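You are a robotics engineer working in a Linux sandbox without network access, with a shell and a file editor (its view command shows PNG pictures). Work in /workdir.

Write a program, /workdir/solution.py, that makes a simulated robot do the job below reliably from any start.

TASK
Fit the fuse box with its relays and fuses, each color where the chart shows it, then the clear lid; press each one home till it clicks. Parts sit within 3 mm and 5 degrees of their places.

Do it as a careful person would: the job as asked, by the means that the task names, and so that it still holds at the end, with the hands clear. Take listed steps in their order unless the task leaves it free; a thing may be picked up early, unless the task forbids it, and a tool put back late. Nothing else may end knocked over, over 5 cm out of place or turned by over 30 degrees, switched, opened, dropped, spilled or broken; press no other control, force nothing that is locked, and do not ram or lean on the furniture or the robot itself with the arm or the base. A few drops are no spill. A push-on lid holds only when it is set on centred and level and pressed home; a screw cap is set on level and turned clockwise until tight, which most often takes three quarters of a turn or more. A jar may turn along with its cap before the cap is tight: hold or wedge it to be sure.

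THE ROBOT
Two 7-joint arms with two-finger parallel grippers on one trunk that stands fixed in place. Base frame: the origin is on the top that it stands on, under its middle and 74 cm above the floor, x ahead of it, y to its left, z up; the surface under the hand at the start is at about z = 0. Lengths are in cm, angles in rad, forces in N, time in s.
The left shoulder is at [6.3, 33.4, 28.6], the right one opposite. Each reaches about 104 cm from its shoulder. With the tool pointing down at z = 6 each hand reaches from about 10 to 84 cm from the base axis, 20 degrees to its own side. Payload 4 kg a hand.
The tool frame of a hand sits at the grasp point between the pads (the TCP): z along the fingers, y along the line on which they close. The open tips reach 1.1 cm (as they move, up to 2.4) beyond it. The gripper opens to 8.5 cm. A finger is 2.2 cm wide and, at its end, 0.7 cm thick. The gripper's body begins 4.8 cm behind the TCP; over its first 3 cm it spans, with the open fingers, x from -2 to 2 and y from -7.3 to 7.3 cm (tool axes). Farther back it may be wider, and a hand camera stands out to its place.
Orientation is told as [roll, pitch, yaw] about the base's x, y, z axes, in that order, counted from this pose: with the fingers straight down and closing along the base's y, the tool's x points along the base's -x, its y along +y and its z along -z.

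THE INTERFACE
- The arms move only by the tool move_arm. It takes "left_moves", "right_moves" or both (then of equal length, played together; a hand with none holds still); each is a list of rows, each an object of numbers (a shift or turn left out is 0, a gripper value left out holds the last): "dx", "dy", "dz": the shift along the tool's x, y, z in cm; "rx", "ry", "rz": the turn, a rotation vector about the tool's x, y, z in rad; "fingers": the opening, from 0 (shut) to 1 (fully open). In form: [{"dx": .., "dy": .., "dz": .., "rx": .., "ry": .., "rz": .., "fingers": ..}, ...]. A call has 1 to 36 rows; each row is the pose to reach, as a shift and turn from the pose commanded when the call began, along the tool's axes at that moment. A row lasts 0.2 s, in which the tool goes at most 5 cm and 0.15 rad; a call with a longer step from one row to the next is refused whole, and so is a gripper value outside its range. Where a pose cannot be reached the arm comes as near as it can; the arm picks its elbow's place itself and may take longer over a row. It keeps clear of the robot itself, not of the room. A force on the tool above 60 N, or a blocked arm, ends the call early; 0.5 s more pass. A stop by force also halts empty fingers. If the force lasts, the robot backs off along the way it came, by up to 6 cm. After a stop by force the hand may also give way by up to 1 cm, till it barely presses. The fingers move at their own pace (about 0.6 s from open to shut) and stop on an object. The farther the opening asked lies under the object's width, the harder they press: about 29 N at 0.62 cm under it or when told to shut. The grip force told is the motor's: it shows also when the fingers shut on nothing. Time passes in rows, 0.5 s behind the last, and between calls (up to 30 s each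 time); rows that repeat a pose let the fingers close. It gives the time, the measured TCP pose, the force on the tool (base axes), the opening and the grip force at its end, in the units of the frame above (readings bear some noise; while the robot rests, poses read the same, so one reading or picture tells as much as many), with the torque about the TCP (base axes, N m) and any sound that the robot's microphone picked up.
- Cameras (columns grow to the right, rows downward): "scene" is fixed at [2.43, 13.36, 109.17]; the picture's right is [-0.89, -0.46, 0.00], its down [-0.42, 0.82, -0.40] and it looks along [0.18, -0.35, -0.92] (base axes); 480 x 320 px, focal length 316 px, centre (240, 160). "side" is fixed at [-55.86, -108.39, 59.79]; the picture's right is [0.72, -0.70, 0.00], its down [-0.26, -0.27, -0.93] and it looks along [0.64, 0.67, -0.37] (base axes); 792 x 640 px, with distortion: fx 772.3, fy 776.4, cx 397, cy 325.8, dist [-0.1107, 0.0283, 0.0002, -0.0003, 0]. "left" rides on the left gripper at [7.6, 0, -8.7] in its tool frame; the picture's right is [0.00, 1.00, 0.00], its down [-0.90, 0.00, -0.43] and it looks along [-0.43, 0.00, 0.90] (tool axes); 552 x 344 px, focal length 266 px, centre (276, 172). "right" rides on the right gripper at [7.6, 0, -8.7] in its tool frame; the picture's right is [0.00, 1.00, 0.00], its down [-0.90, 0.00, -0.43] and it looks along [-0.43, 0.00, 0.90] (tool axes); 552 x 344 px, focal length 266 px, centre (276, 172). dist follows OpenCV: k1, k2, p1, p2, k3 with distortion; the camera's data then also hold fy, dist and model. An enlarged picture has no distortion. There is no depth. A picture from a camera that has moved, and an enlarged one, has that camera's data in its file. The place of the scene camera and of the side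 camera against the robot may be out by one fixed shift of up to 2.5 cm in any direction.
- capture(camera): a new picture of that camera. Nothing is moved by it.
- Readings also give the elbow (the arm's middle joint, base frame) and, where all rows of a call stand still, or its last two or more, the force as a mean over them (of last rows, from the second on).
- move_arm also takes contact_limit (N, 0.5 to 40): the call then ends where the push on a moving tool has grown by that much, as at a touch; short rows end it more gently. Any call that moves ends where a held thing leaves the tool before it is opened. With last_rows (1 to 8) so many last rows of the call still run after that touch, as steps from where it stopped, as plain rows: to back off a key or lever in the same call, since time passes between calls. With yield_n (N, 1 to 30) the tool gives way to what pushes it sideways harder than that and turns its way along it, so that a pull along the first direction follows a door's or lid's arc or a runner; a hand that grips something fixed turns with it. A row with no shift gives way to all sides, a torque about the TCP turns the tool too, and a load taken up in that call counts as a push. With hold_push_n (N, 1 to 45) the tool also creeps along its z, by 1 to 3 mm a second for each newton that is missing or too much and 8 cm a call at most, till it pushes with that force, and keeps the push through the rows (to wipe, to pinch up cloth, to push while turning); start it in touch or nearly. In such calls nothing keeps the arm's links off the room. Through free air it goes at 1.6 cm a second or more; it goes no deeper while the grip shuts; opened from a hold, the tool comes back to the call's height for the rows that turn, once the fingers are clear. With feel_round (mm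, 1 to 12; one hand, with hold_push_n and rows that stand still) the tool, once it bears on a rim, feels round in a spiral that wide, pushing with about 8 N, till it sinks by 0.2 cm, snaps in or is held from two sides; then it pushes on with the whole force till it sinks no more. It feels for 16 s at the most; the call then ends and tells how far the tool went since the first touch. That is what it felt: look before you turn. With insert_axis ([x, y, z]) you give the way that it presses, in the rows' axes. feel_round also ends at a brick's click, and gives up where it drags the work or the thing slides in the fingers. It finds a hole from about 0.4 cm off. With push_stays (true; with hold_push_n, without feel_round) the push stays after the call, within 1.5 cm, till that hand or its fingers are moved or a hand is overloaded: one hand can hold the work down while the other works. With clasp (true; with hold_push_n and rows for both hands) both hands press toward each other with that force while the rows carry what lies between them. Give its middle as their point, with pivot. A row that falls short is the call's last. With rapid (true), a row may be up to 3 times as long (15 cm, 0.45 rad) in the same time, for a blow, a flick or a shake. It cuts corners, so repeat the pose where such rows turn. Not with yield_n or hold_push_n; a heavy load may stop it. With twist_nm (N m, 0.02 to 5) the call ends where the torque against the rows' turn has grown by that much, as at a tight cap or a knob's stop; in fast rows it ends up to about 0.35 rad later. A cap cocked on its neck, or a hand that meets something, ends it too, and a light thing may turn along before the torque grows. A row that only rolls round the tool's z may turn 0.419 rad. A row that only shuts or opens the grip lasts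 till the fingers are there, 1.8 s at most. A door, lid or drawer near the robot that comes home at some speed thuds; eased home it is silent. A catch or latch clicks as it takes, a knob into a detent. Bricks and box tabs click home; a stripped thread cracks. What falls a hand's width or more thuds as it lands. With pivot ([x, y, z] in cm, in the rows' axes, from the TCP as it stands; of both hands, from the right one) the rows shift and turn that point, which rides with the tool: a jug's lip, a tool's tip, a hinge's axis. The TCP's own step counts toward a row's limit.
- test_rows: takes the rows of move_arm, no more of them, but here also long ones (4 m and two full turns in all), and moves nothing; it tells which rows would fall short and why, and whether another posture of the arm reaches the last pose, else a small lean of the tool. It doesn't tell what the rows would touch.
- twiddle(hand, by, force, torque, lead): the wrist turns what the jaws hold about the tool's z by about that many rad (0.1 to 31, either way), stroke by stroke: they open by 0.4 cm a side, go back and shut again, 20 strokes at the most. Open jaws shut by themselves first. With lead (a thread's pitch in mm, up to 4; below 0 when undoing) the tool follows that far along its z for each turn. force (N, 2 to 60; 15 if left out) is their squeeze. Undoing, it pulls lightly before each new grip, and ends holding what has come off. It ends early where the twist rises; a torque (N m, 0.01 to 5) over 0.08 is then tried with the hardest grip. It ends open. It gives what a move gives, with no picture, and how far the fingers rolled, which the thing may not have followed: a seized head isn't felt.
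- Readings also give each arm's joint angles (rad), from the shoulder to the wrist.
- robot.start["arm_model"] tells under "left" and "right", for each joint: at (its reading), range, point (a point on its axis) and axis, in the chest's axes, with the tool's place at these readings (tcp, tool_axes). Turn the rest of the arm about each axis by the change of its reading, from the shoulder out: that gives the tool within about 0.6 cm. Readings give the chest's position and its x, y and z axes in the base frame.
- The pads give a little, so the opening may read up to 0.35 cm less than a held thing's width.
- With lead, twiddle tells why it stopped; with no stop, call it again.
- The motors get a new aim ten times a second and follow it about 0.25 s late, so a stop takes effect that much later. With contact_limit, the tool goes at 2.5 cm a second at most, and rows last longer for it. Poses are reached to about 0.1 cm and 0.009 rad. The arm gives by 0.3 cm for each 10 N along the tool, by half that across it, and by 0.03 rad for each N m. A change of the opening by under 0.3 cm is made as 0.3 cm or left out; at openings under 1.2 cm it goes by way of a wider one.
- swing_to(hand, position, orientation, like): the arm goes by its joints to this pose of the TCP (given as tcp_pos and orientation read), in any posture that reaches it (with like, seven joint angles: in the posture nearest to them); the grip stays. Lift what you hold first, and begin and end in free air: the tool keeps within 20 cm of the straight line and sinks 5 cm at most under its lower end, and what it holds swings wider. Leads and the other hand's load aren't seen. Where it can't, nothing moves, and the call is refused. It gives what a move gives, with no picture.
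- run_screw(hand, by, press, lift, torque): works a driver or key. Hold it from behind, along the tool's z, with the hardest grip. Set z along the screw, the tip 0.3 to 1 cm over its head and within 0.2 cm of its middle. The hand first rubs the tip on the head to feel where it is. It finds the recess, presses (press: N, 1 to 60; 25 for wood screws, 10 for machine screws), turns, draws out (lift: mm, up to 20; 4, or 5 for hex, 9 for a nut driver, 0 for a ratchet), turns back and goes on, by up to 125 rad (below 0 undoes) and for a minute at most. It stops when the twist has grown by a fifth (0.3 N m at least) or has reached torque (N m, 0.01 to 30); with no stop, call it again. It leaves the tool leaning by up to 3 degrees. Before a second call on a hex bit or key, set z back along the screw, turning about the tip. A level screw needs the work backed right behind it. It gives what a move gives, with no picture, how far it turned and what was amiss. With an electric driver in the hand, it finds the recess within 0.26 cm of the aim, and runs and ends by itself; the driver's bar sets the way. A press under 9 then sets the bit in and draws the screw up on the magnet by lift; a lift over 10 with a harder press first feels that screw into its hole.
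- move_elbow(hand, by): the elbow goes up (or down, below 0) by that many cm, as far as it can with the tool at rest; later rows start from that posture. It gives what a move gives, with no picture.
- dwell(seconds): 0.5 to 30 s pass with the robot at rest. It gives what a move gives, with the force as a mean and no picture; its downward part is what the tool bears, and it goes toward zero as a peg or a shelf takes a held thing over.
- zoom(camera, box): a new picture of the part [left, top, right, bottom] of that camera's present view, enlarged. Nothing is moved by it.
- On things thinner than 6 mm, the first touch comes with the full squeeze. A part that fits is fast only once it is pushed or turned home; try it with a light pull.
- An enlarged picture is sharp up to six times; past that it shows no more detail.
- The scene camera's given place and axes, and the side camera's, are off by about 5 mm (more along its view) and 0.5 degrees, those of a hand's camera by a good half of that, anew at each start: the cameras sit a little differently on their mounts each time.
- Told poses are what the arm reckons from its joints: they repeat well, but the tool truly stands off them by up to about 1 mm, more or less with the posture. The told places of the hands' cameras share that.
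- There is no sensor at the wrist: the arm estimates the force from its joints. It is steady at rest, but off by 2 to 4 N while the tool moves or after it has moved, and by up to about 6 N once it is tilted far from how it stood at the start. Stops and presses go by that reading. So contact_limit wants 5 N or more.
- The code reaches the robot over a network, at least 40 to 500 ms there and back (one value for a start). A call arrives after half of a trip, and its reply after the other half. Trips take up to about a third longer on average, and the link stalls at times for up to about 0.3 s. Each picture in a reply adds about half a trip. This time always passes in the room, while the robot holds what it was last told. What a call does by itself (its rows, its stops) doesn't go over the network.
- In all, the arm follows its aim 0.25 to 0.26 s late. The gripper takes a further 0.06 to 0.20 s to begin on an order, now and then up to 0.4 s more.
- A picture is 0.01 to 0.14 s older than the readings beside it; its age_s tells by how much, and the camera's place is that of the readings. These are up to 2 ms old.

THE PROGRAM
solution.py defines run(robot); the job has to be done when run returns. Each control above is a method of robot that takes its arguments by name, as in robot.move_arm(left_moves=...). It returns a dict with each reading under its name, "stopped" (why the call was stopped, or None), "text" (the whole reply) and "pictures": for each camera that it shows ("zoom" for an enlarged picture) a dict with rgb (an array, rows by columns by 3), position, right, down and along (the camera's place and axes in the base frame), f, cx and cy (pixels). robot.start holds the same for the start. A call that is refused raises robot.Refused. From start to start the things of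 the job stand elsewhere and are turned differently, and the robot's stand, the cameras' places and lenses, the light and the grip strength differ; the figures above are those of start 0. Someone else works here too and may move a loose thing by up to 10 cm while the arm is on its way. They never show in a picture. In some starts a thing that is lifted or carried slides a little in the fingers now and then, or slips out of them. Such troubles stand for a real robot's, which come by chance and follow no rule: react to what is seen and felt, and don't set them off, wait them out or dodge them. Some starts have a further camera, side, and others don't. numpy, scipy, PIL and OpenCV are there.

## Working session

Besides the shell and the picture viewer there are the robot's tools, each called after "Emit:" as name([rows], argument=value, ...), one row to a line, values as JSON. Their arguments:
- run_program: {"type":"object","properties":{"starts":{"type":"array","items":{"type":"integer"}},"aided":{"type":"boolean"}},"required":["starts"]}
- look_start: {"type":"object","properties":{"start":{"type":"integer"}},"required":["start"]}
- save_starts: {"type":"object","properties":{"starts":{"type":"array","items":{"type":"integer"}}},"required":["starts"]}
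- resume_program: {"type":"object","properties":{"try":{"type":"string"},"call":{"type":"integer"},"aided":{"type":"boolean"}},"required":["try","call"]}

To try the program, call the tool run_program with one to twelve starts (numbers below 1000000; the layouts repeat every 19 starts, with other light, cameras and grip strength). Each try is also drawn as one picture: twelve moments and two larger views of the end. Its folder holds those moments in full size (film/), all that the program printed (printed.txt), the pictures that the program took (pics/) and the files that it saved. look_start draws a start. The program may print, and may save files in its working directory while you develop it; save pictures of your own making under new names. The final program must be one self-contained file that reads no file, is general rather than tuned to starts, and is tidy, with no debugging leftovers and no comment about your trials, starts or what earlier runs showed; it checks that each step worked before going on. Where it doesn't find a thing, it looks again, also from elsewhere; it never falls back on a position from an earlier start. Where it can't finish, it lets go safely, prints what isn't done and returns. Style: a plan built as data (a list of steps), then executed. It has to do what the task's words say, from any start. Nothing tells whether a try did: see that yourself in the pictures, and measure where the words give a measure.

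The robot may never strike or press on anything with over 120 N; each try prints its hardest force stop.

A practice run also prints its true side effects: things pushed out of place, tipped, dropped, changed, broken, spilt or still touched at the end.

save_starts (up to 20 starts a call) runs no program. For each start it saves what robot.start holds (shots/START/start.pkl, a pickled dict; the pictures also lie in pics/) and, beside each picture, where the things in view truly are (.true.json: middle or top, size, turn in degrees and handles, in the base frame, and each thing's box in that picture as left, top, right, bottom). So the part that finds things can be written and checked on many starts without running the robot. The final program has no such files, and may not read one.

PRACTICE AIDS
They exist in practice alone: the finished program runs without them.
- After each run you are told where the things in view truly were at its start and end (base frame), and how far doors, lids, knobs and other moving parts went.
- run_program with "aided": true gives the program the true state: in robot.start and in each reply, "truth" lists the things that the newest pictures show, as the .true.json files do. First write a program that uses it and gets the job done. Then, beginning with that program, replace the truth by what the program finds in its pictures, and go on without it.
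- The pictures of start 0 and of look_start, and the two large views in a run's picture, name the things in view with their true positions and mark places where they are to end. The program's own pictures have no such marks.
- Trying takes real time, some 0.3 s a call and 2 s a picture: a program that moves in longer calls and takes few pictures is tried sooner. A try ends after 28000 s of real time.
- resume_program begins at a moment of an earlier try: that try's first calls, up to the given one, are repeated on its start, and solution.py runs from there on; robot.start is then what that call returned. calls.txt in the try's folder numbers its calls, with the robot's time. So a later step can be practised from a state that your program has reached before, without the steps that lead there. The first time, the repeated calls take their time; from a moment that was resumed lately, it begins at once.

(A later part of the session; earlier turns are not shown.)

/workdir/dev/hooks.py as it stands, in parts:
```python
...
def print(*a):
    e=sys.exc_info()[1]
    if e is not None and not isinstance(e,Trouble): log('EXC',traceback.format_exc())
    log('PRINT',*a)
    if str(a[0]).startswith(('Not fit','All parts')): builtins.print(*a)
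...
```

```bash
cd /workdir; cat src/f_survey.py src/h_work.py
```

```text
# ---------------------------------------------------------------------------- finding things

VIEW_DISTANCE = {FUSE: 23, RELAY: 23, LID: 32}


def from_above(outward):
    return 4 * (1 - outward[:, 2])


class Survey:
    """Finds the box, the chart and the loose things, and keeps the workplace's record of them."""

    def __init__(self, place):
        self.place, self.rig = place, place.rig
        self.widths = {hand: {} for hand in HANDS}
        self.boxes = {}

    def first_views(self):
        """Pictures that need no knowledge of the bench: the scene, then the hands from high up."""
        yield self.place.photo("scene")
        for x, y in itertools.product((30, 55), (0, 25, -25)):
            try:
                yield self.place.photo(self.place.view(np.array([x, y, 0.0]), 52, from_above))
            except Trouble:
                continue

    def find_box_and_chart(self):
        pictures, box, chart = [], (None, 0.0), (None, 0.0)
        for picture in self.first_views():
            pictures.append(picture)
            box = max(box, find_box(picture, shift(45, 0), 45), key=lambda found: found[1])
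            if box[1] > 0.6:
                chart = max((find_chart(p, box[0], 48, np.pi) for p in pictures), key=lambda found: found[1])
                if chart[1] > 0.4:
                    self.place.box, self.place.chart = box[0], chart[0]
                    self.place.fence_in(box[0], WORK_SPAN)
                    return
        raise Trouble("the box or the chart is not to be seen")

    def marks(self, hand, picture, box, slack):
        """The marks that a picture shows whole."""
        marks = find_marks(picture, box, slack)
        return {i: mark for i, mark in marks.items() if abs(mark[1] - self.widths[hand].get(i, mark[1])) < 0.1}

    def calibrate(self, hand):
        """Learn where an arm reckons the box and how its camera sits, by turning the camera over the deck."""
        place, rig = self.place, self.rig
        leans = [(azimuth, tilt) for tilt in np.arange(0, 0.9, 0.1) for azimuth in np.arange(0, 6.2, np.pi / 6)]
        targets = [place.box @ shift(z=DECK) @ turn("z", azimuth) @ turn("y", tilt) @ shift(z=17) @ DOWN
                   @ turn("z", roll) for azimuth, tilt in leans for roll in (0, 1.5, 3)]
        place.reach(np.array(targets), np.repeat([8 * tilt for _, tilt in leans], 3), [hand])
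        posture, pictures, box = rig.joints(hand), [], place.box
        for roll in np.array([2.2, 0, -2.2]) * (np.sign(posture[6]) or 1):
            posture[6] = roll
            if place.space(hand).clearance(posture)[0] > 0 and place.travel(hand, posture):
                wide = place.photo(hand)
                if not self.boxes and not pictures:
                    rough = find_box(wide, box, 6)[0]
                    box = max(rough, rough @ turn("z", np.pi), key=lambda box: len(find_marks(wide, box, 1.0)))
                pictures.append(place.photo(hand, carry(box, (0, 0, DECK)), 11, wide))
        tool = rig.arms[hand].forward(posture)[0][0]
        for aside in (-5, 5):
            nearer, reached = rig.arms[hand].follow(tool @ shift(-2, aside, 8), posture)
            if reached[0] and place.space(hand).clearance(nearer)[0] > 0 and place.travel(hand, nearer[0]):
                pictures.append(place.photo(hand))
        for slack in (1.2, 0.4, 0.15):
            views = [(picture, find_marks(picture, box, slack)) for picture in pictures]
            if sum(len(marks) >= 6 for _, marks in views) < 2:
                raise Trouble("the print on the box is not to be made out")
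            box, fix, misses = fit_box(views, box, np.eye(4), 1.0, 0.25)
            for picture in pictures:
                picture.frame = picture.told @ fix
        if np.median(misses) > 0.06:
            raise Trouble("the views of the box disagree")
        self.widths[hand] = {i: np.median([marks[i][1] for _, marks in views if i in marks])
                             for i in {i for _, marks in views for i in marks}}
        place.box, self.boxes[hand], rig.fix[hand] = box, box, fix
        place.fence_in(box, WORK_SPAN)

    def locate_box(self, hand, socket):
        """The box as an arm reckons it in its present posture over a socket."""
        place, box = self.place, self.boxes.get(hand, self.place.box)
        wide = place.photo(hand)
        self.note(wide)
        picture = place.photo(hand, carry(box, (0.6 * socket.x, 0.6 * socket.y, DECK)), 8, wide)
        picture.hidden |= picture.cover_blocks(place.fitted_blocks(), 0.15)
        marks = self.marks(hand, picture, box, 0.35)
        if len(marks) < 3:
            return box
        fitted, _, misses = fit_box([(picture, marks)], box, self.rig.fix[hand], 0.1, 1e-4)
        return fitted if np.median(misses) < 0.06 else box

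    def align_scene(self):
        """Shift the scene camera so that it shows the box where the hands found it."""
        place, rig = self.place, self.rig
        wide = place.photo("scene")
        picture = place.photo("scene", carry(place.box, (0, 0, DECK)), 16, wide)
        seen, score = find_box(picture, place.box, 5)
        if score > 0.5:
            picture.frame = shift(*(place.box - seen)[:3, 3]) @ picture.frame
            rig.fix["scene"] = np.linalg.inv(picture.told) @ picture.frame
            marks = find_marks(picture, place.box, 0.8)
            if len(marks) >= 8:
                rig.fix["scene"] = fit_box([(picture, marks)], place.box, rig.fix["scene"], 1e-3, 1.5)[1]

    def read_chart(self):
        """The colour for each socket, looking from several sides until all are read."""
        place, colours = self.place, [None] * len(SOCKETS)
        for side in (0, -0.5, 0.5, 0):
            face = place.chart @ CHART_FACE
            best = unit(face[:3, :3] @ (side, 0.5, 1))
            hand = place.view(carry(face, (0, -2, 4)), 38, lambda outward: 6 * (1 - outward @ best))
            picture = place.photo(hand)
            chart, score = find_chart(picture, place.chart, 12, 0.3)
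            if score > 0.45:
                place.chart = chart
                colours = [old or new for old, new in zip(colours, read_chart(picture, chart))]
            if all(colours):
                return colours
        raise Trouble("the chart is not to be read")

    def deceptive(self, thing):
        """Whether a thing is seen where the box's print and bolts or the lid's sheen may look like one."""
        place = self.place
        gap = min(block_distance(thing.position, block) for block in place.box_blocks() + place.lid_blocks())
        return place.on_box(thing.position) or (family(thing.colour) == "gray" and gap < 0.8)

    def sight(self, picture, missing):
        """The things that a picture shows, and for each whether it is seen well enough to go by.

        A missing colour is also sought at the chart's foot, on the lid and among the fitted parts.
        """
        place, seen = self.place, {}
        usual = picture.cover_blocks(place.chart_blocks() + place.fitted_blocks(), 0.6)
        for colour in (*HUE_RANGES, "gray", "black"):
            sought, covered, raised = colour == family(missing), usual, picture.deck
            if sought:
                panel = place.chart @ CHART_FACE, (19, 10.8, 0)
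                covered = picture.cover_blocks([panel] + place.fitted_blocks(colour), 0.3)
                raised = raised | picture.cover_blocks([(frame @ shift(z=half[2]), (*half[:2], 0))
                                                        for frame, half in place.lid_blocks()])
            for name, point, yaw, sound, alone in sightings(picture, colour, covered, raised):
                if place.in_work_area(point, alone):
                    seen[Thing(name, planar(*point[:2], yaw, point[2]), sought=sought)] = sound
        return seen

    def note(self, picture, missing=None):
        """Bring the record of the loose things up to date with a picture."""
        place, seen = self.place, self.sight(picture, missing)
        bare = picture.wood & ~picture.hidden
        for thing in list(place.loose):
            gaps = {other: np.linalg.norm(picture.onto(picture.project(other.position), thing.position[2]) - thing.position)
                    for other in seen if family(other.colour) == family(thing.colour)}
            nearest = min(gaps, key=gaps.get, default=None)
            if nearest is None or gaps[nearest] > 1.8 + thing.kind.pins:
                if picture.sample(bare, thing.position + spread(0.8, 0.8, 0.8)).all():
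                    place.loose.remove(thing)
            elif seen.pop(nearest) and (not thing.measured or gaps[nearest] > 1.6):
                thing.frame, thing.measured = nearest.frame, False
        place.loose += [thing for thing, sound in seen.items() if sound]
        place.loose = [thing for thing in place.loose if thing.looks or thing.sought or not self.deceptive(thing)]

    def search(self, done, near, missing=None):
        """Look over the bench, beginning near a point, until done() holds; tells whether it does."""
        place = self.place
        spots = spread(37.5, 50, 25) + (42.5, 0, 0)
        spots = [near * (1, 1, 0)] + sorted(filter(place.in_work_area, spots), key=lambda s: np.linalg.norm(s - near))
        spots = [spot for spot in spots if all(block_distance(spot, block) > 0 for block in place.fence)]
        for hand in HANDS:
            place.park(hand)
        wide = place.photo("scene")
        for spot in spots:
            if wide.sample(np.ones(wide.shape), spot + rim(8, 8, 16)).any():
                self.note(place.photo("scene", spot, 19, wide), missing)
        for distance, spot in itertools.product((42, 30), spots):
            if done():
                return True
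            with suppress(Trouble):
                self.note(place.photo(place.view(spot, distance, from_above)), missing)
        return done()

    def record(self, thing, frame, colours):
        """Enter a thing's measured pose, and the colours that its upward face showed."""
        thing.looks += filter(None, colours)
        thing.colour = max(thing.looks[::-1], key=thing.looks.count)
        thing.frame, thing.measured, thing.dubious = frame, True, False
        self.place.loose = [other for other in self.place.loose if other is thing
                            or np.linalg.norm(other.position - thing.position) > 1.2]

    def measure(self, hand, thing):
        """Measure a thing from where a hand is; gives the fit (0 if it is not seen) and whether its top end is certain."""
        place = self.place
        wide = place.photo(hand)
        before, known = thing.frame, thing.measured
        self.note(wide, thing.colour if thing.sought and not known else None)
        if thing not in place.loose:
            raise Trouble(f"the {thing} is not where it was")
        picture = place.photo(hand, thing.position, 2.2 + max(thing.kind.half), wide)
        ground = thing.bottom if thing.measured else DECK * (thing.position[2] > DECK + thing.kind.pins)
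        frame, fit, certain = measure(picture, thing.colour, thing.position, ground, before if thing.measured else None)
        colour = face_colour(picture, thing.colour, frame) if fit > 0.3 else None
        if colour is None and not (known and fit > 0.4 and apart(frame, before) < 0.4):
            return 0.0, False
        if known and apart(frame, before) < 1.5:
            twins = [np.eye(4), turn("z", np.pi)] + [turn("x", np.pi), turn("y", np.pi)] * (not certain)
            frame = max((frame @ twin for twin in twins), key=lambda twin: (twin * before)[:3, :3].sum())
        self.record(thing, frame, [colour])
        return fit, certain

    def fresh_view(self, point, distance, tried, cost=from_above, without=None):
        """Aim a hand camera at a point from a side that is not yet among those tried; gives that hand."""
        hand = self.place.view(point, distance, lambda outward: cost(outward) + sum(4 * (outward @ other > 0.9) for other in tried),
                               1.2, without=without)
        tried.append(unit(carry(self.rig.tool(hand), CAMERA[:3, 3]) - point))
        return hand

    def look_round(self, thing):
        """Measure a thing that may lean or lie on something, by pictures from three sides."""
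        place, tried, pictures = self.place, [], []
        point = np.append(thing.position[:2], max(thing.position[2], 3.5))
        for _ in range(3):
            hand = self.fresh_view(point, VIEW_DISTANCE[thing.kind], tried, without=thing)
            pictures.append(place.photo(hand, point, 17 if thing.kind is LID else 5.5, place.photo(hand)))
        if thing.kind is LID:
            frame, fit = measure_lid(pictures, thing.position, place.box, place.rng)
        else:
            taken = place.box_blocks()[:1] + place.fitted_blocks()
            frame, fit = measure_freely(pictures, thing.colour, thing.position, taken, place.rng)
        colours = [face_colour(picture, thing.colour, frame) for picture in pictures]
        if fit < 0.35 or not any(colours):
            thing.measured, thing.dubious = False, True
            if self.deceptive(thing):
                place.loose.remove(thing)
            raise Trouble(f"the {thing} is not to be made out")
        self.record(thing, frame, colours)

    def inspect(self, thing):
        """Look closely at a thing, from several sides if need be, until its pose is known."""
        def end_on(outward):
            axis = thing.frame[:3, 2 if thing.measured else 0]
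            return from_above(outward) + 12 * np.maximum(0, 0.55 - np.abs(outward @ axis)) * (thing.kind is FUSE)

        def look():
            return self.measure(self.fresh_view(thing.position, VIEW_DISTANCE[thing.kind], tried, end_on, thing), thing)

        tried = []
        fit, certain = look()
        if fit < 0.55 or thing.mishaps > 1 or thing in self.place.strays():
            self.look_round(thing)
            certain = thing.kind is not FUSE or thing in self.place.strays()
        while not certain and len(tried) < 4:
            _, certain = look()

    def check_fitted(self):
        """Look at the box; a part counts as loose if every view shows its place empty or another colour there."""
        def belied(thing):
            top = carry(thing.frame, spread(0.6, 0.5, 0.1, thing.kind.half[2]))
            return (picture.sample(colour_mask(picture, "black"), top).mean() > 0.7
                    or face_colour(picture, thing.colour, thing.frame) not in (None, thing.colour))

        place, tried, doubted = self.place, [], dict(self.place.fitted)
        middle = carry(place.box, (0, 0, DECK))
        while doubted and len(tried) < 3:
            hand = self.fresh_view(middle + UP, 28, tried)
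            picture = place.photo(hand, middle, 12, place.photo(hand))
            doubted = {socket: thing for socket, thing in doubted.items() if belied(thing)}
        for socket, thing in doubted.items():
            del place.fitted[socket]
            place.loose.append(Thing(thing.colour, thing.frame, sought=True))
# ---------------------------------------------------------------------------- handling

class Worker:
    """Carries out moves: takes a thing, and sets it down or presses it home."""

    def __init__(self, survey):
        self.survey, self.place, self.rig = survey, survey.place, survey.rig
        self.way_out = None

    def carry_out(self, thing, move, socket=None):
        self.take(thing, move)
        self.carry_to(move.put)
        if self.place.on_box(move.goal[:3, 3]):
            self.set_in(socket, move.goal)
        else:
            self.set_down(move.goal)

    def go_in(self, hand, tool, kind):
        """Come from the stand-off to just above a pose, and note the way back."""
        high, _, raised, _ = approach(tool, kind)
        self.way_out = hand, [raised, high]
        if self.rig.lower(hand, raised, 0.5, 10) > 0.3:
            raise Trouble(f"the {hand} hand met something on its way down")

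    def back_out(self):
        """Leave the bench or the box by the way that the hand came."""
        if self.way_out:
            (hand, path), self.way_out = self.way_out, None
            if self.rig.tool(hand)[2, 3] > path[0][2, 3]:
                path = path[1:]
            self.rig.glide(hand, path)

    def take(self, thing, move):
        """Go to a thing, look once more, grip it and lift it."""
        rig, hand, grasp, planned = self.rig, move.hand, move.grasp, thing.frame
        rig.grip(hand, grasp.opening)
        if not self.place.travel(hand, move.take):
            raise Trouble(f"the {hand} arm finds no way to the {thing}")
        colour = thing.colour
        if not self.survey.measure(hand, thing)[0]:
            thing.measured = False
            raise Trouble(f"the {thing} is not to be made out")
        change = difference(planned, thing.frame)
        if np.linalg.norm(change[:3]) > 0.8 or np.linalg.norm(change[3:]) > 0.15 or colour != thing.colour:
            raise Trouble(f"the {thing} is not as it was")
        tool = thing.frame @ np.linalg.inv(planned) @ grasp.tool
        self.go_in(hand, tool, thing.kind)
        thing.measured = False
        if rig.lower(hand, tool, 0.4, 8) > 0.3:
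            raise Trouble(f"the fingers met something above the {thing}")
        miss = difference(rig.tool(hand), tool)
        opening = rig.grip(hand, 0)
        if not -0.45 < opening - grasp.width < 0.45:
            rig.grip(hand, grasp.opening)
            raise Trouble(f"the fingers did not close on the {thing}")
        self.place.load = Load(hand, thing, grasp._replace(held=shift(miss[0], 0, miss[2]) @ grasp.held), opening)
        self.place.loose.remove(thing)
        self.back_out()

    def slipped(self):
        load = self.place.load
        return load is not None and self.rig.opening(load.hand) < load.opening - 0.45

    def check_load(self):
        if self.slipped():
            raise Trouble(f"the {self.place.load.thing} slipped out of the fingers")

    def carry_to(self, posture):
        hand, thing, _, _ = self.place.load
        self.check_load()
        if not self.place.travel(hand, posture):
            raise Trouble(f"the {hand} arm finds no way with the {thing}")
        self.check_load()

    def let_go(self, frame):
        """Open the fingers and record the thing as resting at a pose."""
        hand, thing, grasp, opening = self.place.load
        self.rig.grip(hand, max(opening, grasp.width) + RELEASE_GAP)
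        self.place.load, thing.frame, thing.measured = None, frame, not leaning(thing.frame)
        thing.moves += 1
        self.place.loose.append(thing)

    def set_down(self, goal):
        """Lower the held thing onto a spot of the bench, if that is still free."""
        hand, thing, grasp, _ = self.place.load
        self.survey.note(self.place.photo(hand))
        tool = goal @ np.linalg.inv(grasp.held)
        if self.place.space(hand).room_for_hand(tool[None])[0] < -0.1:
            raise Trouble(f"the spot for the {thing} is no longer free")
        self.go_in(hand, tool, thing.kind)
        self.rig.lower(hand, shift(z=-0.4) @ tool, 0.12, 5, 0.65)
        self.check_load()
        self.let_go(goal)
        self.back_out()

    def set_in(self, socket, goal):
        """Feel the held thing into its socket and push it home till it clicks."""
        rig, place = self.rig, self.place
        hand, thing, grasp, _ = place.load
        home = self.survey.locate_box(hand, socket) @ np.linalg.inv(place.box) @ goal
        if place.strays():
            raise Trouble("something loose lies on the box")
        tool = home @ np.linalg.inv(grasp.held)
        sink = DECK - Thing(thing.colour, home, True).bottom
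        self.go_in(hand, tool, thing.kind)
        rig.clicked = False
        proud = rig.lower(hand, tool, 0.12, 6, sink + 0.3)
        if proud > sink + 0.8:
            raise Trouble(f"the {thing} met something above its socket")
        if proud > sink - 0.2:
            rig.feel_in(hand, 24)
        self.check_load()
        proud = rig.tool(hand)[2, 3] - tool[2, 3]
        if not rig.clicked and (proud > sink - 0.3 or apart(rig.tool(hand), tool) > 0.7):
            raise Trouble(f"the {thing} did not go into its socket")
        rig.push(hand, thing.kind.push)
        self.way_out = hand, approach(rig.tool(hand), thing.kind)[[2, 0]]
        self.let_go(goal)
        if not rig.clicked:
            self.press(hand, thing, home)
        place.loose.remove(thing)
        place.fitted[socket] = thing
        self.back_out()

    def press(self, hand, thing, home):
        """Press a thing that stands in its socket home with the shut finger tips, easing off between pushes."""
        rig = self.rig
        tool = pose(rig.tool(hand)[:3, :3], carry(home, (0, 0, thing.kind.half[2]))) @ shift(z=-finger_reach(0))
        above = shift(z=2.2) @ tool
        self.way_out = hand, [above, shift(z=STAND_OFF) @ tool]
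        rig.glide(hand, [above])
        rig.grip(hand, 0)
        for force in (20, 26, 32, 38):
            rig.lower(hand, shift(z=-0.2) @ tool, 0.15, 6, 1.5)
            rig.push(hand, force)
            proud = rig.tool(hand)[2, 3] - tool[2, 3]
            rig.glide(hand, [above])
            if rig.clicked:
                return
        thing.frame = shift(z=proud) @ thing.frame
        raise Trouble(f"the {thing} did not click home")
```

```bash
cd /workdir; grep -n -i cork ov.txt | head; ls runs/023_start42 | head -30; cut -d' ' -f1-4 ov.txt | sed 's/[-0-9.\[\],]//g' | awk '{print $1,$2,$3}' | sort | uniq -c | sort -rn | head -40
```

```text
calls.txt
face0667.pkl
film
film.png
free0137_00137.pkl
free0137_10137.pkl
free0137_20137.pkl
log.txt
note0140.pkl
note0147.pkl
note0273.pkl
note0374.pkl
pics
printed.txt
solution.py
state0000.pkl
state0005.pkl
state0006.pkl
state0018.pkl
state0034.pkl
state0038.pkl
state0065.pkl
state0099.pkl
state0123.pkl
state0183.pkl
state0223.pkl
state0271.pkl
state0323.pkl
state0372.pkl
state0412.pkl
    303   
      1 == 9 [47.48,
      1 == 8 [54.38,
      1 == 7 [37.35,
      1 == 6 [37.3,
      1 == 5 [40.91,
      1 == 4 [47.49,
      1 == 3 [48.96,
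      1 == 2 [48.62,
      1 == 18 [45.91,
      1 == 17 [53.76,
      1 == 16 [54.34,
      1 == 15 [48.88,
      1 == 14 [48.65,
      1 == 13 [54.23,
      1 == 12 [47.59,
      1 == 11 [44.89,
      1 == 10 [43.17,
      1 == 1 [37.65,
      1 == 0 [54.11,
```

```bash
cd /workdir; cat src/e_place.py src/d_rig.py
```

```text
# ---------------------------------------------------------------------------- the workplace

STAND_OFF = 7.5
WORK_SPAN = 61


@dataclass(eq=False)
class Thing:
    """A loose part or the lid.  Until it is measured, only its rough place is known.

    sought: it was found while its colour was missing; dubious: a close look did not show it.
    """

    colour: str
    frame: np.ndarray
    measured: bool = False
    looks: list = field(default_factory=list)
    moves: int = 0
    mishaps: int = 0
    sought: bool = False
    dubious: bool = False

    def __str__(self):
        return "lid" if self.kind is LID else f"{self.colour} {self.kind.name}"

    @property
    def kind(self):
        return KIND_OF[self.colour]

    @property
    def position(self):
        return self.frame[:3, 3]

    @property
    def upright(self):
        return self.measured and self.frame[2, 2] > 0.9

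    @property
    def bottom(self):
        return self.frame[2, 3] - np.abs(self.frame[2, :3]) @ self.kind.half - self.kind.pins * self.upright

    def blocks(self):
        half, pins = self.kind.half, self.kind.pins
        if self.kind is LID:
            return [(self.frame, half), (self.frame @ shift(z=-half[2] - pins / 2), (*LID_HALF, pins / 2))]
        if self.measured:
            return [(self.frame @ shift(z=-pins / 2), (half[0], half[1], half[2] + pins / 2))]
        width = half[2] + pins / 2 + 0.3
        return [(shift(*self.frame[:3, 3]), (width, width, half[1] + 0.2))]


# What a hand holds: the thing, the grasp, and the opening at which the fingers stopped.
Load = namedtuple("Load", "hand thing grasp opening")


def load_balls(kind, held):
    """Balls that cover a thing held at a pose in the tool frame."""
    half, bottom = np.array(kind.half) - 0.4, 0.4 - kind.half[2] - kind.pins
    if kind is LID:
        points = np.vstack([rim(*LID_HALF, 2.5, z) for z in (bottom, -1.3)] + [spread(7, 4, 3.5, -1.3)])
    else:
        points = np.vstack([corners(half), corners(half)[::2] * (1, 1, 0) + (0, 0, bottom)])
    return np.column_stack([carry(held, points), np.full(len(points), 0.5)])


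class Workplace:
    """What is known to stand where, and the moves through free air between it."""

    def __init__(self, rig):
        self.rig, self.rng = rig, np.random.default_rng(0)
        self.box = self.chart = None
        self.doubt = 3.5
        self.loose, self.fitted, self.load = [], {}, None
        self.familiar = {hand: [] for hand in HANDS}
        self.bound_for, self.shunned = None, []
        self.fence_in(turn("z", np.pi / 2), 0)

    def fence_in(self, frame, span):
        """Fence the arms in along a frame's x, where walls may stand: to a span, or what they take up at the start."""
        arms, inverse = self.rig.arms.values(), np.linalg.inv(frame)
        balls = [arm.balls(arm.home, hand_balls(FULL_OPENING)) for arm in arms]
        along = carry(inverse, np.vstack([centres[0] for centres, _ in balls] + [arm.shoulder for arm in arms]))[:, 0]
        radii = np.concatenate([radii for _, radii in balls] + [(20, 20)])
        self.fence = [(frame @ shift(x=side * (max(span, (side * along + radii).max()) + 50)), (50, 200, 200))
                      for side in (-1, 1)]
        self.rest = {hand: self.rest_posture(arm) for hand, arm in self.rig.arms.items()}

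    def rest_posture(self, arm):
        """Folded up over its own socket and turned outward as far as the fence allows."""
        outward = np.sign(arm.shoulder[1])
        postures = np.array([(angle * outward, -0.25, 0, 1.85, 0, np.pi - 1.6, 1.5 * outward)
                             for angle in (0.9, 0.7, 0.5, 0.3)]) * arm.signs
        return postures[(Space(arm, [], self.fence, [], hand_balls(5)).clearance(postures) > 2.3).argmax()]

    def box_blocks(self):
        if self.box is None:
            return []
        blocks = [(self.box @ shift(z=DECK / 2), np.array([BOX_HALF[0] + 0.15, BOX_HALF[1] + 0.15, DECK / 2])),
                  (self.box @ shift(z=0.6), np.array([13.2, 1.8, 0.65]))]
        return [(frame, half + self.doubt) for frame, half in blocks]

    def chart_blocks(self):
        if self.chart is None:
            return []
        return [(self.chart @ CHART_FACE @ shift(y=-1, z=-7), np.array([21.3, 16.3, 7.3]) + self.doubt)]

    def fitted_blocks(self, colour=None):
        """The fitted things; with a colour, only those that look like it."""
        return [block for thing in self.fitted.values() for block in thing.blocks()
                if colour is None or family(thing.colour) == family(colour)]

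    def lid_blocks(self):
        return [block for thing in self.loose if thing.kind is LID for block in thing.blocks()]

    def blocks(self, without=None):
        """All that stands on the bench, as (pose, half sizes)."""
        return (self.fence + MAST_BLOCKS + self.box_blocks() + self.chart_blocks() + self.fitted_blocks()
                + [block for thing in self.loose if thing is not without for block in thing.blocks()])

    def on_box(self, point, margin=0.0):
        return (np.abs(carry(np.linalg.inv(self.box), point)[:2]) < np.add(BOX_HALF, margin)).all()

    def strays(self):
        """The loose things that lie on the box."""
        return [thing for thing in self.loose if self.on_box(thing.position) and thing.position[2] > DECK]

    def in_work_area(self, point, wide=False):
        """Whether a point lies between the robot's footing and the chart's back."""
        return point[0] > (-13 if wide else -4) and carry(np.linalg.inv(self.chart), point)[1] < 12

    def free_spots(self, room, without):
        """Spots on the bench between robot, box and chart with so much room, and the room each has."""
        anchors = np.vstack([[arm.shoulder for arm in self.rig.arms.values()], np.zeros(3),
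                             carry(self.box, corners((22, 14, 0))), carry(self.chart, corners((21, 9, 0)))])
        hull = cv2.convexHull(np.float32(anchors[:, :2]))
        spots = spread(51, 60, 3) + (51, 0, 0)
        spots = spots[[cv2.pointPolygonTest(hull, (x, y), True) > 1 for x, y, _ in spots]]
        rods = MAST_RODS + [arm.rods(self.rest[hand])[0] for hand, arm in self.rig.arms.items()]
        gaps = np.min([block_distance(spots + UP, block) for block in self.blocks(without) + self.unseen_blocks()]
                      + [rod_distance(spots + UP, *rod) - 7 for rod in rods], 0)
        return spots[gaps > room], gaps[gaps > room]

    def unseen_blocks(self):
        """Where the hands keep high because what stands there is not known."""
        if self.chart is None:
            return [(shift(), (200, 200, 27.5))]
        line = max([0] + [carry(np.linalg.inv(self.chart), t.frame[:3, 3])[1] for t in self.loose])
        return [(self.chart @ shift(y=line + 64), (150, 50, 12)), (self.chart @ shift(y=line + 74), (150, 50, 32))]

    def other_rods(self, hand, resting=True):
        other = HANDS[1 - HANDS.index(hand)]
        return MAST_RODS + self.rig.arms[other].rods(self.rest[other] if resting else self.rig.joints(other))

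    def space(self, hand, opening=None, load=None, without=None, resting=True):
        """An arm's free space with an opening and a load (kind, held); with the present ones if none is given."""
        if opening is None:
            opening = self.rig.opening(hand)
            if self.load and self.load.hand == hand:
                load = self.load.thing.kind, self.load.grasp.held
        balls = hand_balls(opening)
        if load is not None:
            balls = np.vstack([balls, load_balls(*load)])
        return Space(self.rig.arms[hand], self.other_rods(hand, resting), self.blocks(without),
                     self.unseen_blocks(), balls)

    def travel(self, hand, joints):
        """Take an arm to a posture, the other arm resting; tells whether a way was found."""
        self.park(HANDS[1 - HANDS.index(hand)])
        self.bound_for = hand, joints
        return self.follow_route(hand, joints, self.space(hand))

    def route(self, hand, start, goal, space):
        """The postures on a way between two others, or None; they are kept as hints for later ways."""
        route = space.route(start, goal, np.array(self.familiar[hand] + [self.rest[hand]]), self.rng)
        if route is not None:
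            self.familiar[hand] = (self.familiar[hand] + [start, *route[:-1]])[-20:]
        return route

    def follow_route(self, hand, joints, space):
        route = self.route(hand, self.rig.joints(hand), joints, space)
        for posture in [] if route is None else route:
            before = self.rig.joints(hand)
            if np.abs(posture - before).max() > 0.004:
                try:
                    self.rig.swing(hand, posture)
                except Trouble:
                    self.rig.swing(hand, before)
                    raise
        return route is not None

    def park(self, hand):
        arm, joints = self.rig.arms[hand], self.rig.joints(hand)
        if np.abs(arm.forward(joints)[1] - arm.forward(self.rest[hand])[1]).max() > 3:
            if not self.follow_route(hand, self.rest[hand], self.space(hand, resting=False)):
                raise Trouble(f"the {hand} arm finds no way to its rest")

    def effort(self, hand, joints):
        """A measure of the way from the present posture, counting a change of arms."""
        other = HANDS[1 - HANDS.index(hand)]
        way = np.abs(joints - self.rig.joints(hand)) * (1, 1, 0.7, 1, 0.7, 0.7, 0.5)
        change = np.abs(self.rest[other] - self.rig.joints(other))[:4].max()
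        return 0.5 * (way.max(1) + change) + self.aversion(hand, joints)

    def shun(self):
        """Mark the posture last gone to as one that led to trouble, so that the next try differs."""
        if self.bound_for:
            hand, posture = self.bound_for
            self.shunned = self.shunned[-11:] + [(hand, posture, self.rig.arms[hand].forward(posture)[0][0])]
        self.bound_for = None

    def aversion(self, hand, joints):
        """The cost of postures that are like a shunned one, or that bring the fingers to the same place."""
        cost, tools = 0.0, self.rig.arms[hand].forward(joints)[0] if self.shunned else None
        for other, posture, tool in self.shunned:
            cost += 2.0 * (other == hand) * np.clip(2 - np.abs(joints - posture).max(1) / 0.35, 0, 1)
            cost += 1.5 * ((np.abs((tools * tool).sum(1)[:, 1:3]).min(1) > 0.99)
                           & (np.linalg.norm((tools - tool)[:, :3, 3], axis=1) < 0.5))
        return cost

    def trouble_spots(self):
        return [carry(tool, (0, 0, STAND_OFF)) for _, _, tool in self.shunned]

    def reach(self, targets, costs, hands=HANDS):
        """Take the hand that does it most easily to one of some poses; gives that hand."""
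        choices = []
        for hand in hands:
            index, joints, strain = self.rig.arms[hand].postures(targets, (0.0, -0.6, 0.6))
            total = costs[index] + strain + self.effort(hand, joints)
            order = np.argsort(total)[:400]
            if len(order):
                order = order[self.space(hand).clearance(joints[order]) > 1.5]
            choices += [(total[i], hand, joints[i]) for i in order[:6]]
        for _, hand, joints in sorted(choices, key=lambda choice: choice[0]):
            if self.travel(hand, joints):
                return hand
        raise Trouble("no hand gets to where it should look from")

    def view(self, point, distance, cost, size=0.0, hands=HANDS, without=None):
        """Aim a hand camera at a point; cost rates the unit vectors from the point to the camera."""
        sights = [turn("z", azimuth) @ turn("y", tilt) for tilt in np.arange(0.05, 1.2, 0.2)
                  for azimuth in np.arange(0, 2 * np.pi, np.pi / (8 if tilt > 0.1 else 1))]
        outward = np.array([sight[:3, 2] for sight in sights])
        starts = point + rim(size, size, size or 1)
        eyes = point + distance * outward
        lines = starts[:, None, None] + np.linspace(0.04, 0.8, 30)[:, None] * (eyes[:, None] - starts[:, None, None])
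        gaps = [block_distance(lines, block) for block in self.blocks(without)]
        gaps += [rod_distance(lines, *rod) for rod in MAST_RODS + [self.rig.arms[h].rods(self.rest[h])[0] for h in HANDS]]
        costs = cost(outward) + 8 * (np.min(gaps, 0).min(2) < 0).mean(0)
        best = np.argsort(costs)[:45]
        rolls = np.arange(0, 2 * np.pi, np.pi / 6)
        mounts = np.array([shift(z=distance) @ DOWN @ turn("z", roll) @ turn("x", -0.12) @ np.linalg.inv(CAMERA)
                           for roll in rolls])
        targets = np.concatenate([shift(*point) @ sights[i] @ mounts for i in best])
        return self.reach(targets, np.repeat(costs[best], len(rolls)), hands)

    def photo(self, camera, point=None, radius=None, wide=None):
        """A picture in which the pixels that the robot itself covers are marked hidden."""
        picture = self.rig.shoot(camera, point, radius, wide)
        rods = list(MAST_RODS)
        for hand, arm in self.rig.arms.items():
            rods += arm.rods(self.rig.joints(hand))[:3 if hand == camera else 5]
        picture.hidden = picture.cover_rods(rods) | picture.cover_blocks(MAST_BLOCKS)
        if camera in HANDS:
            for points in finger_hulls(self.rig.opening(camera)):
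                picture.hidden |= picture.cover(carry(self.rig.tool(camera), points))
        if self.load:
            hand, thing, grasp, _ = self.load
            picture.hidden |= picture.cover_blocks(Thing(thing.colour, self.rig.tool(hand) @ grasp.held, True).blocks(), 0.3)
        if self.box is not None:
            picture.mark_deck(self.box)
        return picture
# ---------------------------------------------------------------------------- the robot's controls

FULL_OPENING = 8.5


class Rig:
    """The robot's controls in terms of poses, with its last readings and its cameras' fixes."""

    def __init__(self, robot):
        self.robot, self.readings = robot, robot.start
        chest = pose(np.array(robot.start["chest axes"]).T, robot.start["chest position"])
        self.arms = {hand: Arm(robot.start["arm_model"][hand], chest) for hand in HANDS}
        self.aim = {hand: self.tool(hand) for hand in HANDS}
        self.fix = {camera: np.eye(4) for camera in (*HANDS, "scene")}
        self.bench = {}
        self.clicked = False

    def tool(self, hand):
        rotation = Rotation.from_euler("xyz", self.readings[hand + "_orientation"]).as_matrix()
        return pose(rotation, self.readings[hand + "_tcp_pos"]) @ DOWN

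    def joints(self, hand):
        return np.array(self.readings[hand + "_joint angles"])

    def opening(self, hand):
        return self.readings[hand + "_width"]

    def call(self, control, **arguments):
        try:
            reply = getattr(self.robot, control)(**arguments)
        except self.robot.Refused as refusal:
            raise Trouble(f"{control} was refused: {refusal}") from None
        if "left_tcp_pos" in reply:
            self.readings = reply
        self.clicked |= any(sound in str(reply.get("heard")) for sound in ("click", "snap"))
        return reply

    def shoot(self, camera, point=None, radius=None, wide=None):
        """A picture: the whole view, or enlarged to a radius round a point of the wide picture."""
        if point is None:
            shot = self.call("capture", camera=camera)["pictures"][camera]
        else:
            size = np.array(wide.shape[::-1], float)
            half = size / 2 * np.clip(2 * radius * wide.scale(point) / size[1], 1 / 6, 1)
            middle = np.clip(wide.project(point), half, size - half)
            box = [float(v) for v in np.append(middle - half, middle + half)]
            shot = self.call("zoom", camera=camera, box=box)["pictures"]["zoom"]
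        picture = Picture(shot, self.fix[camera], self.bench.get(camera))
        self.bench[camera] = picture.bench
        return picture

    def swing(self, hand, joints):
        """Go straight by the joints, in pieces that keep the tool near a straight line and are not refused."""
        line = np.linspace(self.joints(hand), joints, 13)
        tools = self.arms[hand].forward(line)[0]
        path, reply = tools[:, :3, 3], None
        stray = np.linalg.norm(path - np.linspace(path[0], path[-1], len(path)), axis=1).max()
        if stray < 12 and path[:, 2].min() > min(path[0, 2], path[-1, 2]) - 3:
            orientation = Rotation.from_matrix((tools[-1] @ DOWN)[:3, :3]).as_euler("xyz")
            with suppress(Trouble):
                reply = self.call("swing_to", hand=hand, position=path[-1].tolist(),
                                  orientation=orientation.tolist(), like=line[-1].tolist())
        if reply:
            self.aim[hand] = self.tool(hand) if reply["stopped"] else tools[-1]
            self.check(hand, tools[-1], reply)
        elif np.abs(line[-1] - line[0]).max() < 0.3:
            self.glide(hand, tools[4::4])
        else:
            self.swing(hand, line[6])
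            self.swing(hand, joints)

    def play(self, hand, path, step=2.0, opening=None, **feel):
        """Send the rows that lead along straight lines through the poses of path."""
        rows, start, last = [], self.aim[hand], np.zeros(6)
        for target in path:
            move = difference(start, target)
            count = max(np.linalg.norm(move[:3] - last[:3]) / step, np.linalg.norm(move[3:] - last[3:]) / 0.1)
            rows += list(np.linspace(last, move, int(count) + 2)[1:])
            last = move
        if len(rows) > 36:
            return self.play(hand, path, step * 1.2, opening, **feel)
        rows = [dict(zip(("dx", "dy", "dz", "rx", "ry", "rz"), map(float, row))) for row in rows]
        if opening is not None:
            rows = [dict(row, fingers=float(np.clip(opening / FULL_OPENING, 0, 1))) for row in rows]
        reply = self.call("move_arm", **{hand + "_moves": rows}, **feel)
        self.aim[hand] = self.tool(hand) if reply["stopped"] or "out of reach" in reply["text"] else path[-1]
        return reply

    def glide(self, hand, path, step=2.0, opening=None, **feel):
        """Go through the poses of path, or with a contact limit up to a touch."""
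        reply = self.play(hand, path, step, opening, **feel)
        if not (feel and "force on the tool changed" in (reply["stopped"] or "")):
            self.check(hand, path[-1], reply)

    def lower(self, hand, tool, step, force, slack=0.25):
        """Go toward a pose below till something is touched; gives how far above it the tool then is.

        A touch more than slack above the pose counts only if it comes again at that height.
        """
        for _ in range(4):
            before = self.tool(hand)[2, 3]
            self.glide(hand, [tool], step, contact_limit=force)
            height = self.tool(hand)[2, 3]
            if height < tool[2, 3] + slack or height > before - 0.12:
                break
        return height - tool[2, 3]

    def feel_in(self, hand, force):
        """Feel round from where the held thing touches till it sinks in, and push it on down."""
        self.call("move_arm", **{hand + "_moves": [{"dz": 0.0}] * 2}, hold_push_n=force, feel_round=5,
                  insert_axis=(-self.aim[hand][2, :3]).tolist())
        self.aim[hand] = self.tool(hand)

    def push(self, hand, force):
        """Push down with up to a force, and ease off again."""
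        start = self.tool(hand)
        if not self.play(hand, [shift(z=-1 - force / 25) @ self.aim[hand]], 0.1, contact_limit=force)["stopped"]:
            self.play(hand, [shift(z=(self.tool(hand) - start)[2, 3]) @ start])

    def check(self, hand, target, reply):
        """Make sure that a move has arrived; what is left of an earlier push only sets the aim right."""
        miss = difference(target, self.tool(hand))
        off = max(np.linalg.norm(miss[:3]) / 0.4, np.linalg.norm(miss[3:]) / 0.025)
        free = np.linalg.norm(reply[hand + "_contact_force"]) < 8
        if free and off > 1:
            self.aim[hand] = self.tool(hand)
        if reply["stopped"] or off > (3.5 if free and "out of reach" not in reply["text"] else 1.2):
            raise Trouble(f"the {hand} hand did not get there: {reply['stopped'] or 'it fell short'}")

    def grip(self, hand, opening):
        """Move the fingers alone; gives the opening at which they stand."""
        self.call("move_arm", **{hand + "_moves": [{"fingers": float(np.clip(opening / FULL_OPENING, 0, 1))}] * 2})
        return self.opening(hand)
```

```bash
cd /workdir; cat t25.py | head -20; python3 - <<'E'
import pickle,glob
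for f in sorted(glob.glob('runs/023_start42/*.pkl')):
    if 'state' in f: continue
    d=pickle.load(open(f,'rb'))
    for t in d['truth'] or []:
        if 'cork' in t['name']: print(f,t)
E
grep -l cork -r runs/*/pics/*.json shots/*/pics/*.json 2>/dev/null | head; ls runs/023_start42/pics | head -5; ls runs/023_start42/film; sed -n 1,60p runs/023_start42/log.txt | cut -c1-250
```

```text
from t16 import *
import types
m=types.ModuleType('<run_path>'); m.__dict__.update(globals()); sys.modules['<run_path>']=m
def ST(run,n): return pickle.load(open(f'runs/{run}/state{n:04d}.pkl','rb'))[1]
if __name__=='__main__':
    job=ST('015_start1',762); rig=job.rig
    T,P,_=rig.arms['left'].forward(rig.joints('left')); print(rig.joints('left'),T[0,:3,3],P[0],rig.arms['left'].shoulder,rig.arms['right'].shoulder)
000_left.json
000_left.png
000_right.json
000_right.png
000_scene.json
00_0s.png
01_44s.png
02_113s.png
03_162s.png
04_243s.png
05_385s.png
06_544s.png
07_840s.png
08_989s.png
09_1171s.png
10_1447s.png
11_1683s.png
[0 0s 0r] STEP fold the arms
[5 20s 10r] STEP find the box and the chart
[6 20s 23r] STEP measure the box with the left hand
[18 53s 49r] left [28.89 26.97] -89.90505883705599 [16.25  5.42 69.9   0.16  0.13 -0.1 ]
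[18 53s 49r] STEP measure the box with the right hand
[34 93s 82r] right [28.83 27.14] -89.84570898501741 [  2.88 -18.18  36.61   1.16   0.56  -0.18]
[34 93s 82r] STEP read the chart
[38 107s 93r] ['gray', 'orange', 'white', 'gray', 'green', 'pink', 'red', 'blue', 'yellow', 'blue', 'pink', 'yellow', 'red', 'green'] [58.82 22.72] -87.85905438677067
[38 107s 93r] STEP find the parts
[44 113s 100r]   note None new [('pink', 40.2, 10.3, 0.8), ('blue', 39.2, 4.9, 0.8), ('green', 16.1, 17.0, 0.8), ('yellow', 23.3, 12.6, 0.8), ('yellow', 18.5, 10.7, 0.8), ('white', 17.2, 26.8, 1.4)] gone [] moved []
[45 113s 101r]   note None new [('pink', 26.0, -3.7, 0.8)] gone [] moved []
[46 113s 101r]   note None new [('orange', 11.9, 65.3, 1.4)] gone [] moved []
[47 113s 102r]   note None new [('red', 14.3, 6.9, 0.8)] gone [] moved []
[49 113s 103r]   note None new [('red', 34.2, -6.3, 0.8), ('blue', 39.5, -16.1, 0.8), ('green', 28.8, -21.5, 0.8)] gone [] moved []
[51 113s 105r]   note None new [('black', 50.0, 61.1, 5.5)] gone [] moved []
[65 124s 115r]   note None new [('gray', 23.1, 50.0, 1.4), ('gray', 25.3, 61.6, 1.4)] gone [] moved []
[65 124s 115r] STEP fit socket 1
[68 126s 118r]   measure gray fit=0.64 certain=True | true gray relay d=[0.05 0.03 0.  ] zz=1.000 xx=1.000 tilt=90
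[68 126s 119r] MOVE gray relay [23.18 49.84  1.2 ] left -> [30.    6.    2.33] up cost 4.5 slant 0.87 w 3.0
[72 132s 125r]   measure gray fit=0.78 certain=True | true gray relay d=[0.01 0.02 0.  ] zz=1.000 xx=1.000 tilt=90
[74 139s 129r]   lower 8 h=-0.00 calls=1
[75 140s 130r]   grip 3.01
[81 162s 148r]   lower 5 h=0.40 calls=1
[83 165s 150r] MOVE gray relay [30.    6.    2.33] left -> [33.51 34.35  5.3 ] up cost 1.3 slant 0.00 w 3.0
[87 170s 156r]   measure gray fit=0.82 certain=True | true gray relay d=[ 0.06 -0.04  0.  ] zz=1.000 xx=1.000 tilt=0
[89 176s 159r]   lower 8 h=0.04 calls=1
[90 178s 160r]   grip 3.01
[94 182s 164r]   box [0.01 0.  ] 0.02  | true gray relay d=[ 0.03  0.03 -0.03] zz=1.000 xx=1.000 tilt=0
[96 191s 170r]   lower 6 h=0.69 calls=1
[97 195s 173r]   heard snap
[97 195s 173r]   push/feel 22 went [-0.03 -0.01  0.66] z 7.17 w 3.01 True [-1.1, 1.2, 0.6] : the force on the tool changed
[99 198s 175r] STEP fit socket 2
[102 204s 180r] EXC Traceback (most recent call last):
  File "solution.py", line 2104, in attempt
    step.action()
    ~~~~~~~~~~~^^
  File "solution.py", line 2053, in fit
    self.survey.inspect(thing)
    ~~~~~~~~~~~~~~~~~~~^^^^^^^
  File "solution.py", line 1607, in inspect
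    fit, certain = look()
                   ~~~~^^
  File "solution.py", line 1604, in look
    return self.measure(self.fresh_view(thing.position, VIEW_DISTANCE[thing.kind], tried, end_on, thing), thing)
           ~~~~~~~~~~~~^^^^^^^^^^^^^^^^^^^^^^^^^^^^^^^^^^^^^^^^^^^^^^^^^^^^^^^^^^^^^^^^^^^^^^^^^^^^^^^^^^^^^^^^^
  File "solution.py", line 1560, in measure
    frame, fit, certain = measure(picture, thing.colour, thing.position, ground, before if thing.measured else None)
                          ~~~~~~~^^^^^^^^^^^^^^^^^^^^^^^^^^^^^^^^^^^^^^^^^^^^^^^^^^^^^^^^^^^^^^^^^^^^^^^^^^^^^^^^^^^
  File "solution.py", line 2232, in measure
    log(f'  measure {colour} fit={r[1]:.2f} certain={r[2]}',r[0] is not None and terr(r[0]))
                                                                                 ~~~~^^^^^^
  File "solution.py", line 2160, in terr
    t=min(c,key=lambda t:np.linalg.norm(true_frame(t)[:3,3]-frame[:3,3])); T=true_frame(t)
  File "solution.py", line 2160, in <lambda>
    t=min(c,key=lambda t:np.linalg.norm(true_frame(t)[:3,3]-frame[:3,3])); T=true_frame(t)
                                        ~~~~~~~~~~^^^
  File "solution.py", line 2154, in true_frame
    k=KIND_OF['black' if 'lid' in t['name'] else t['name'].split()[0]]
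      ~~~~~~~^^^^^^^^^^^^^^^^^^^^^^^^^^^^^^^^^^^^^^^^^^^^^^^^^^^^^^^^^
KeyError: 'cork'
```

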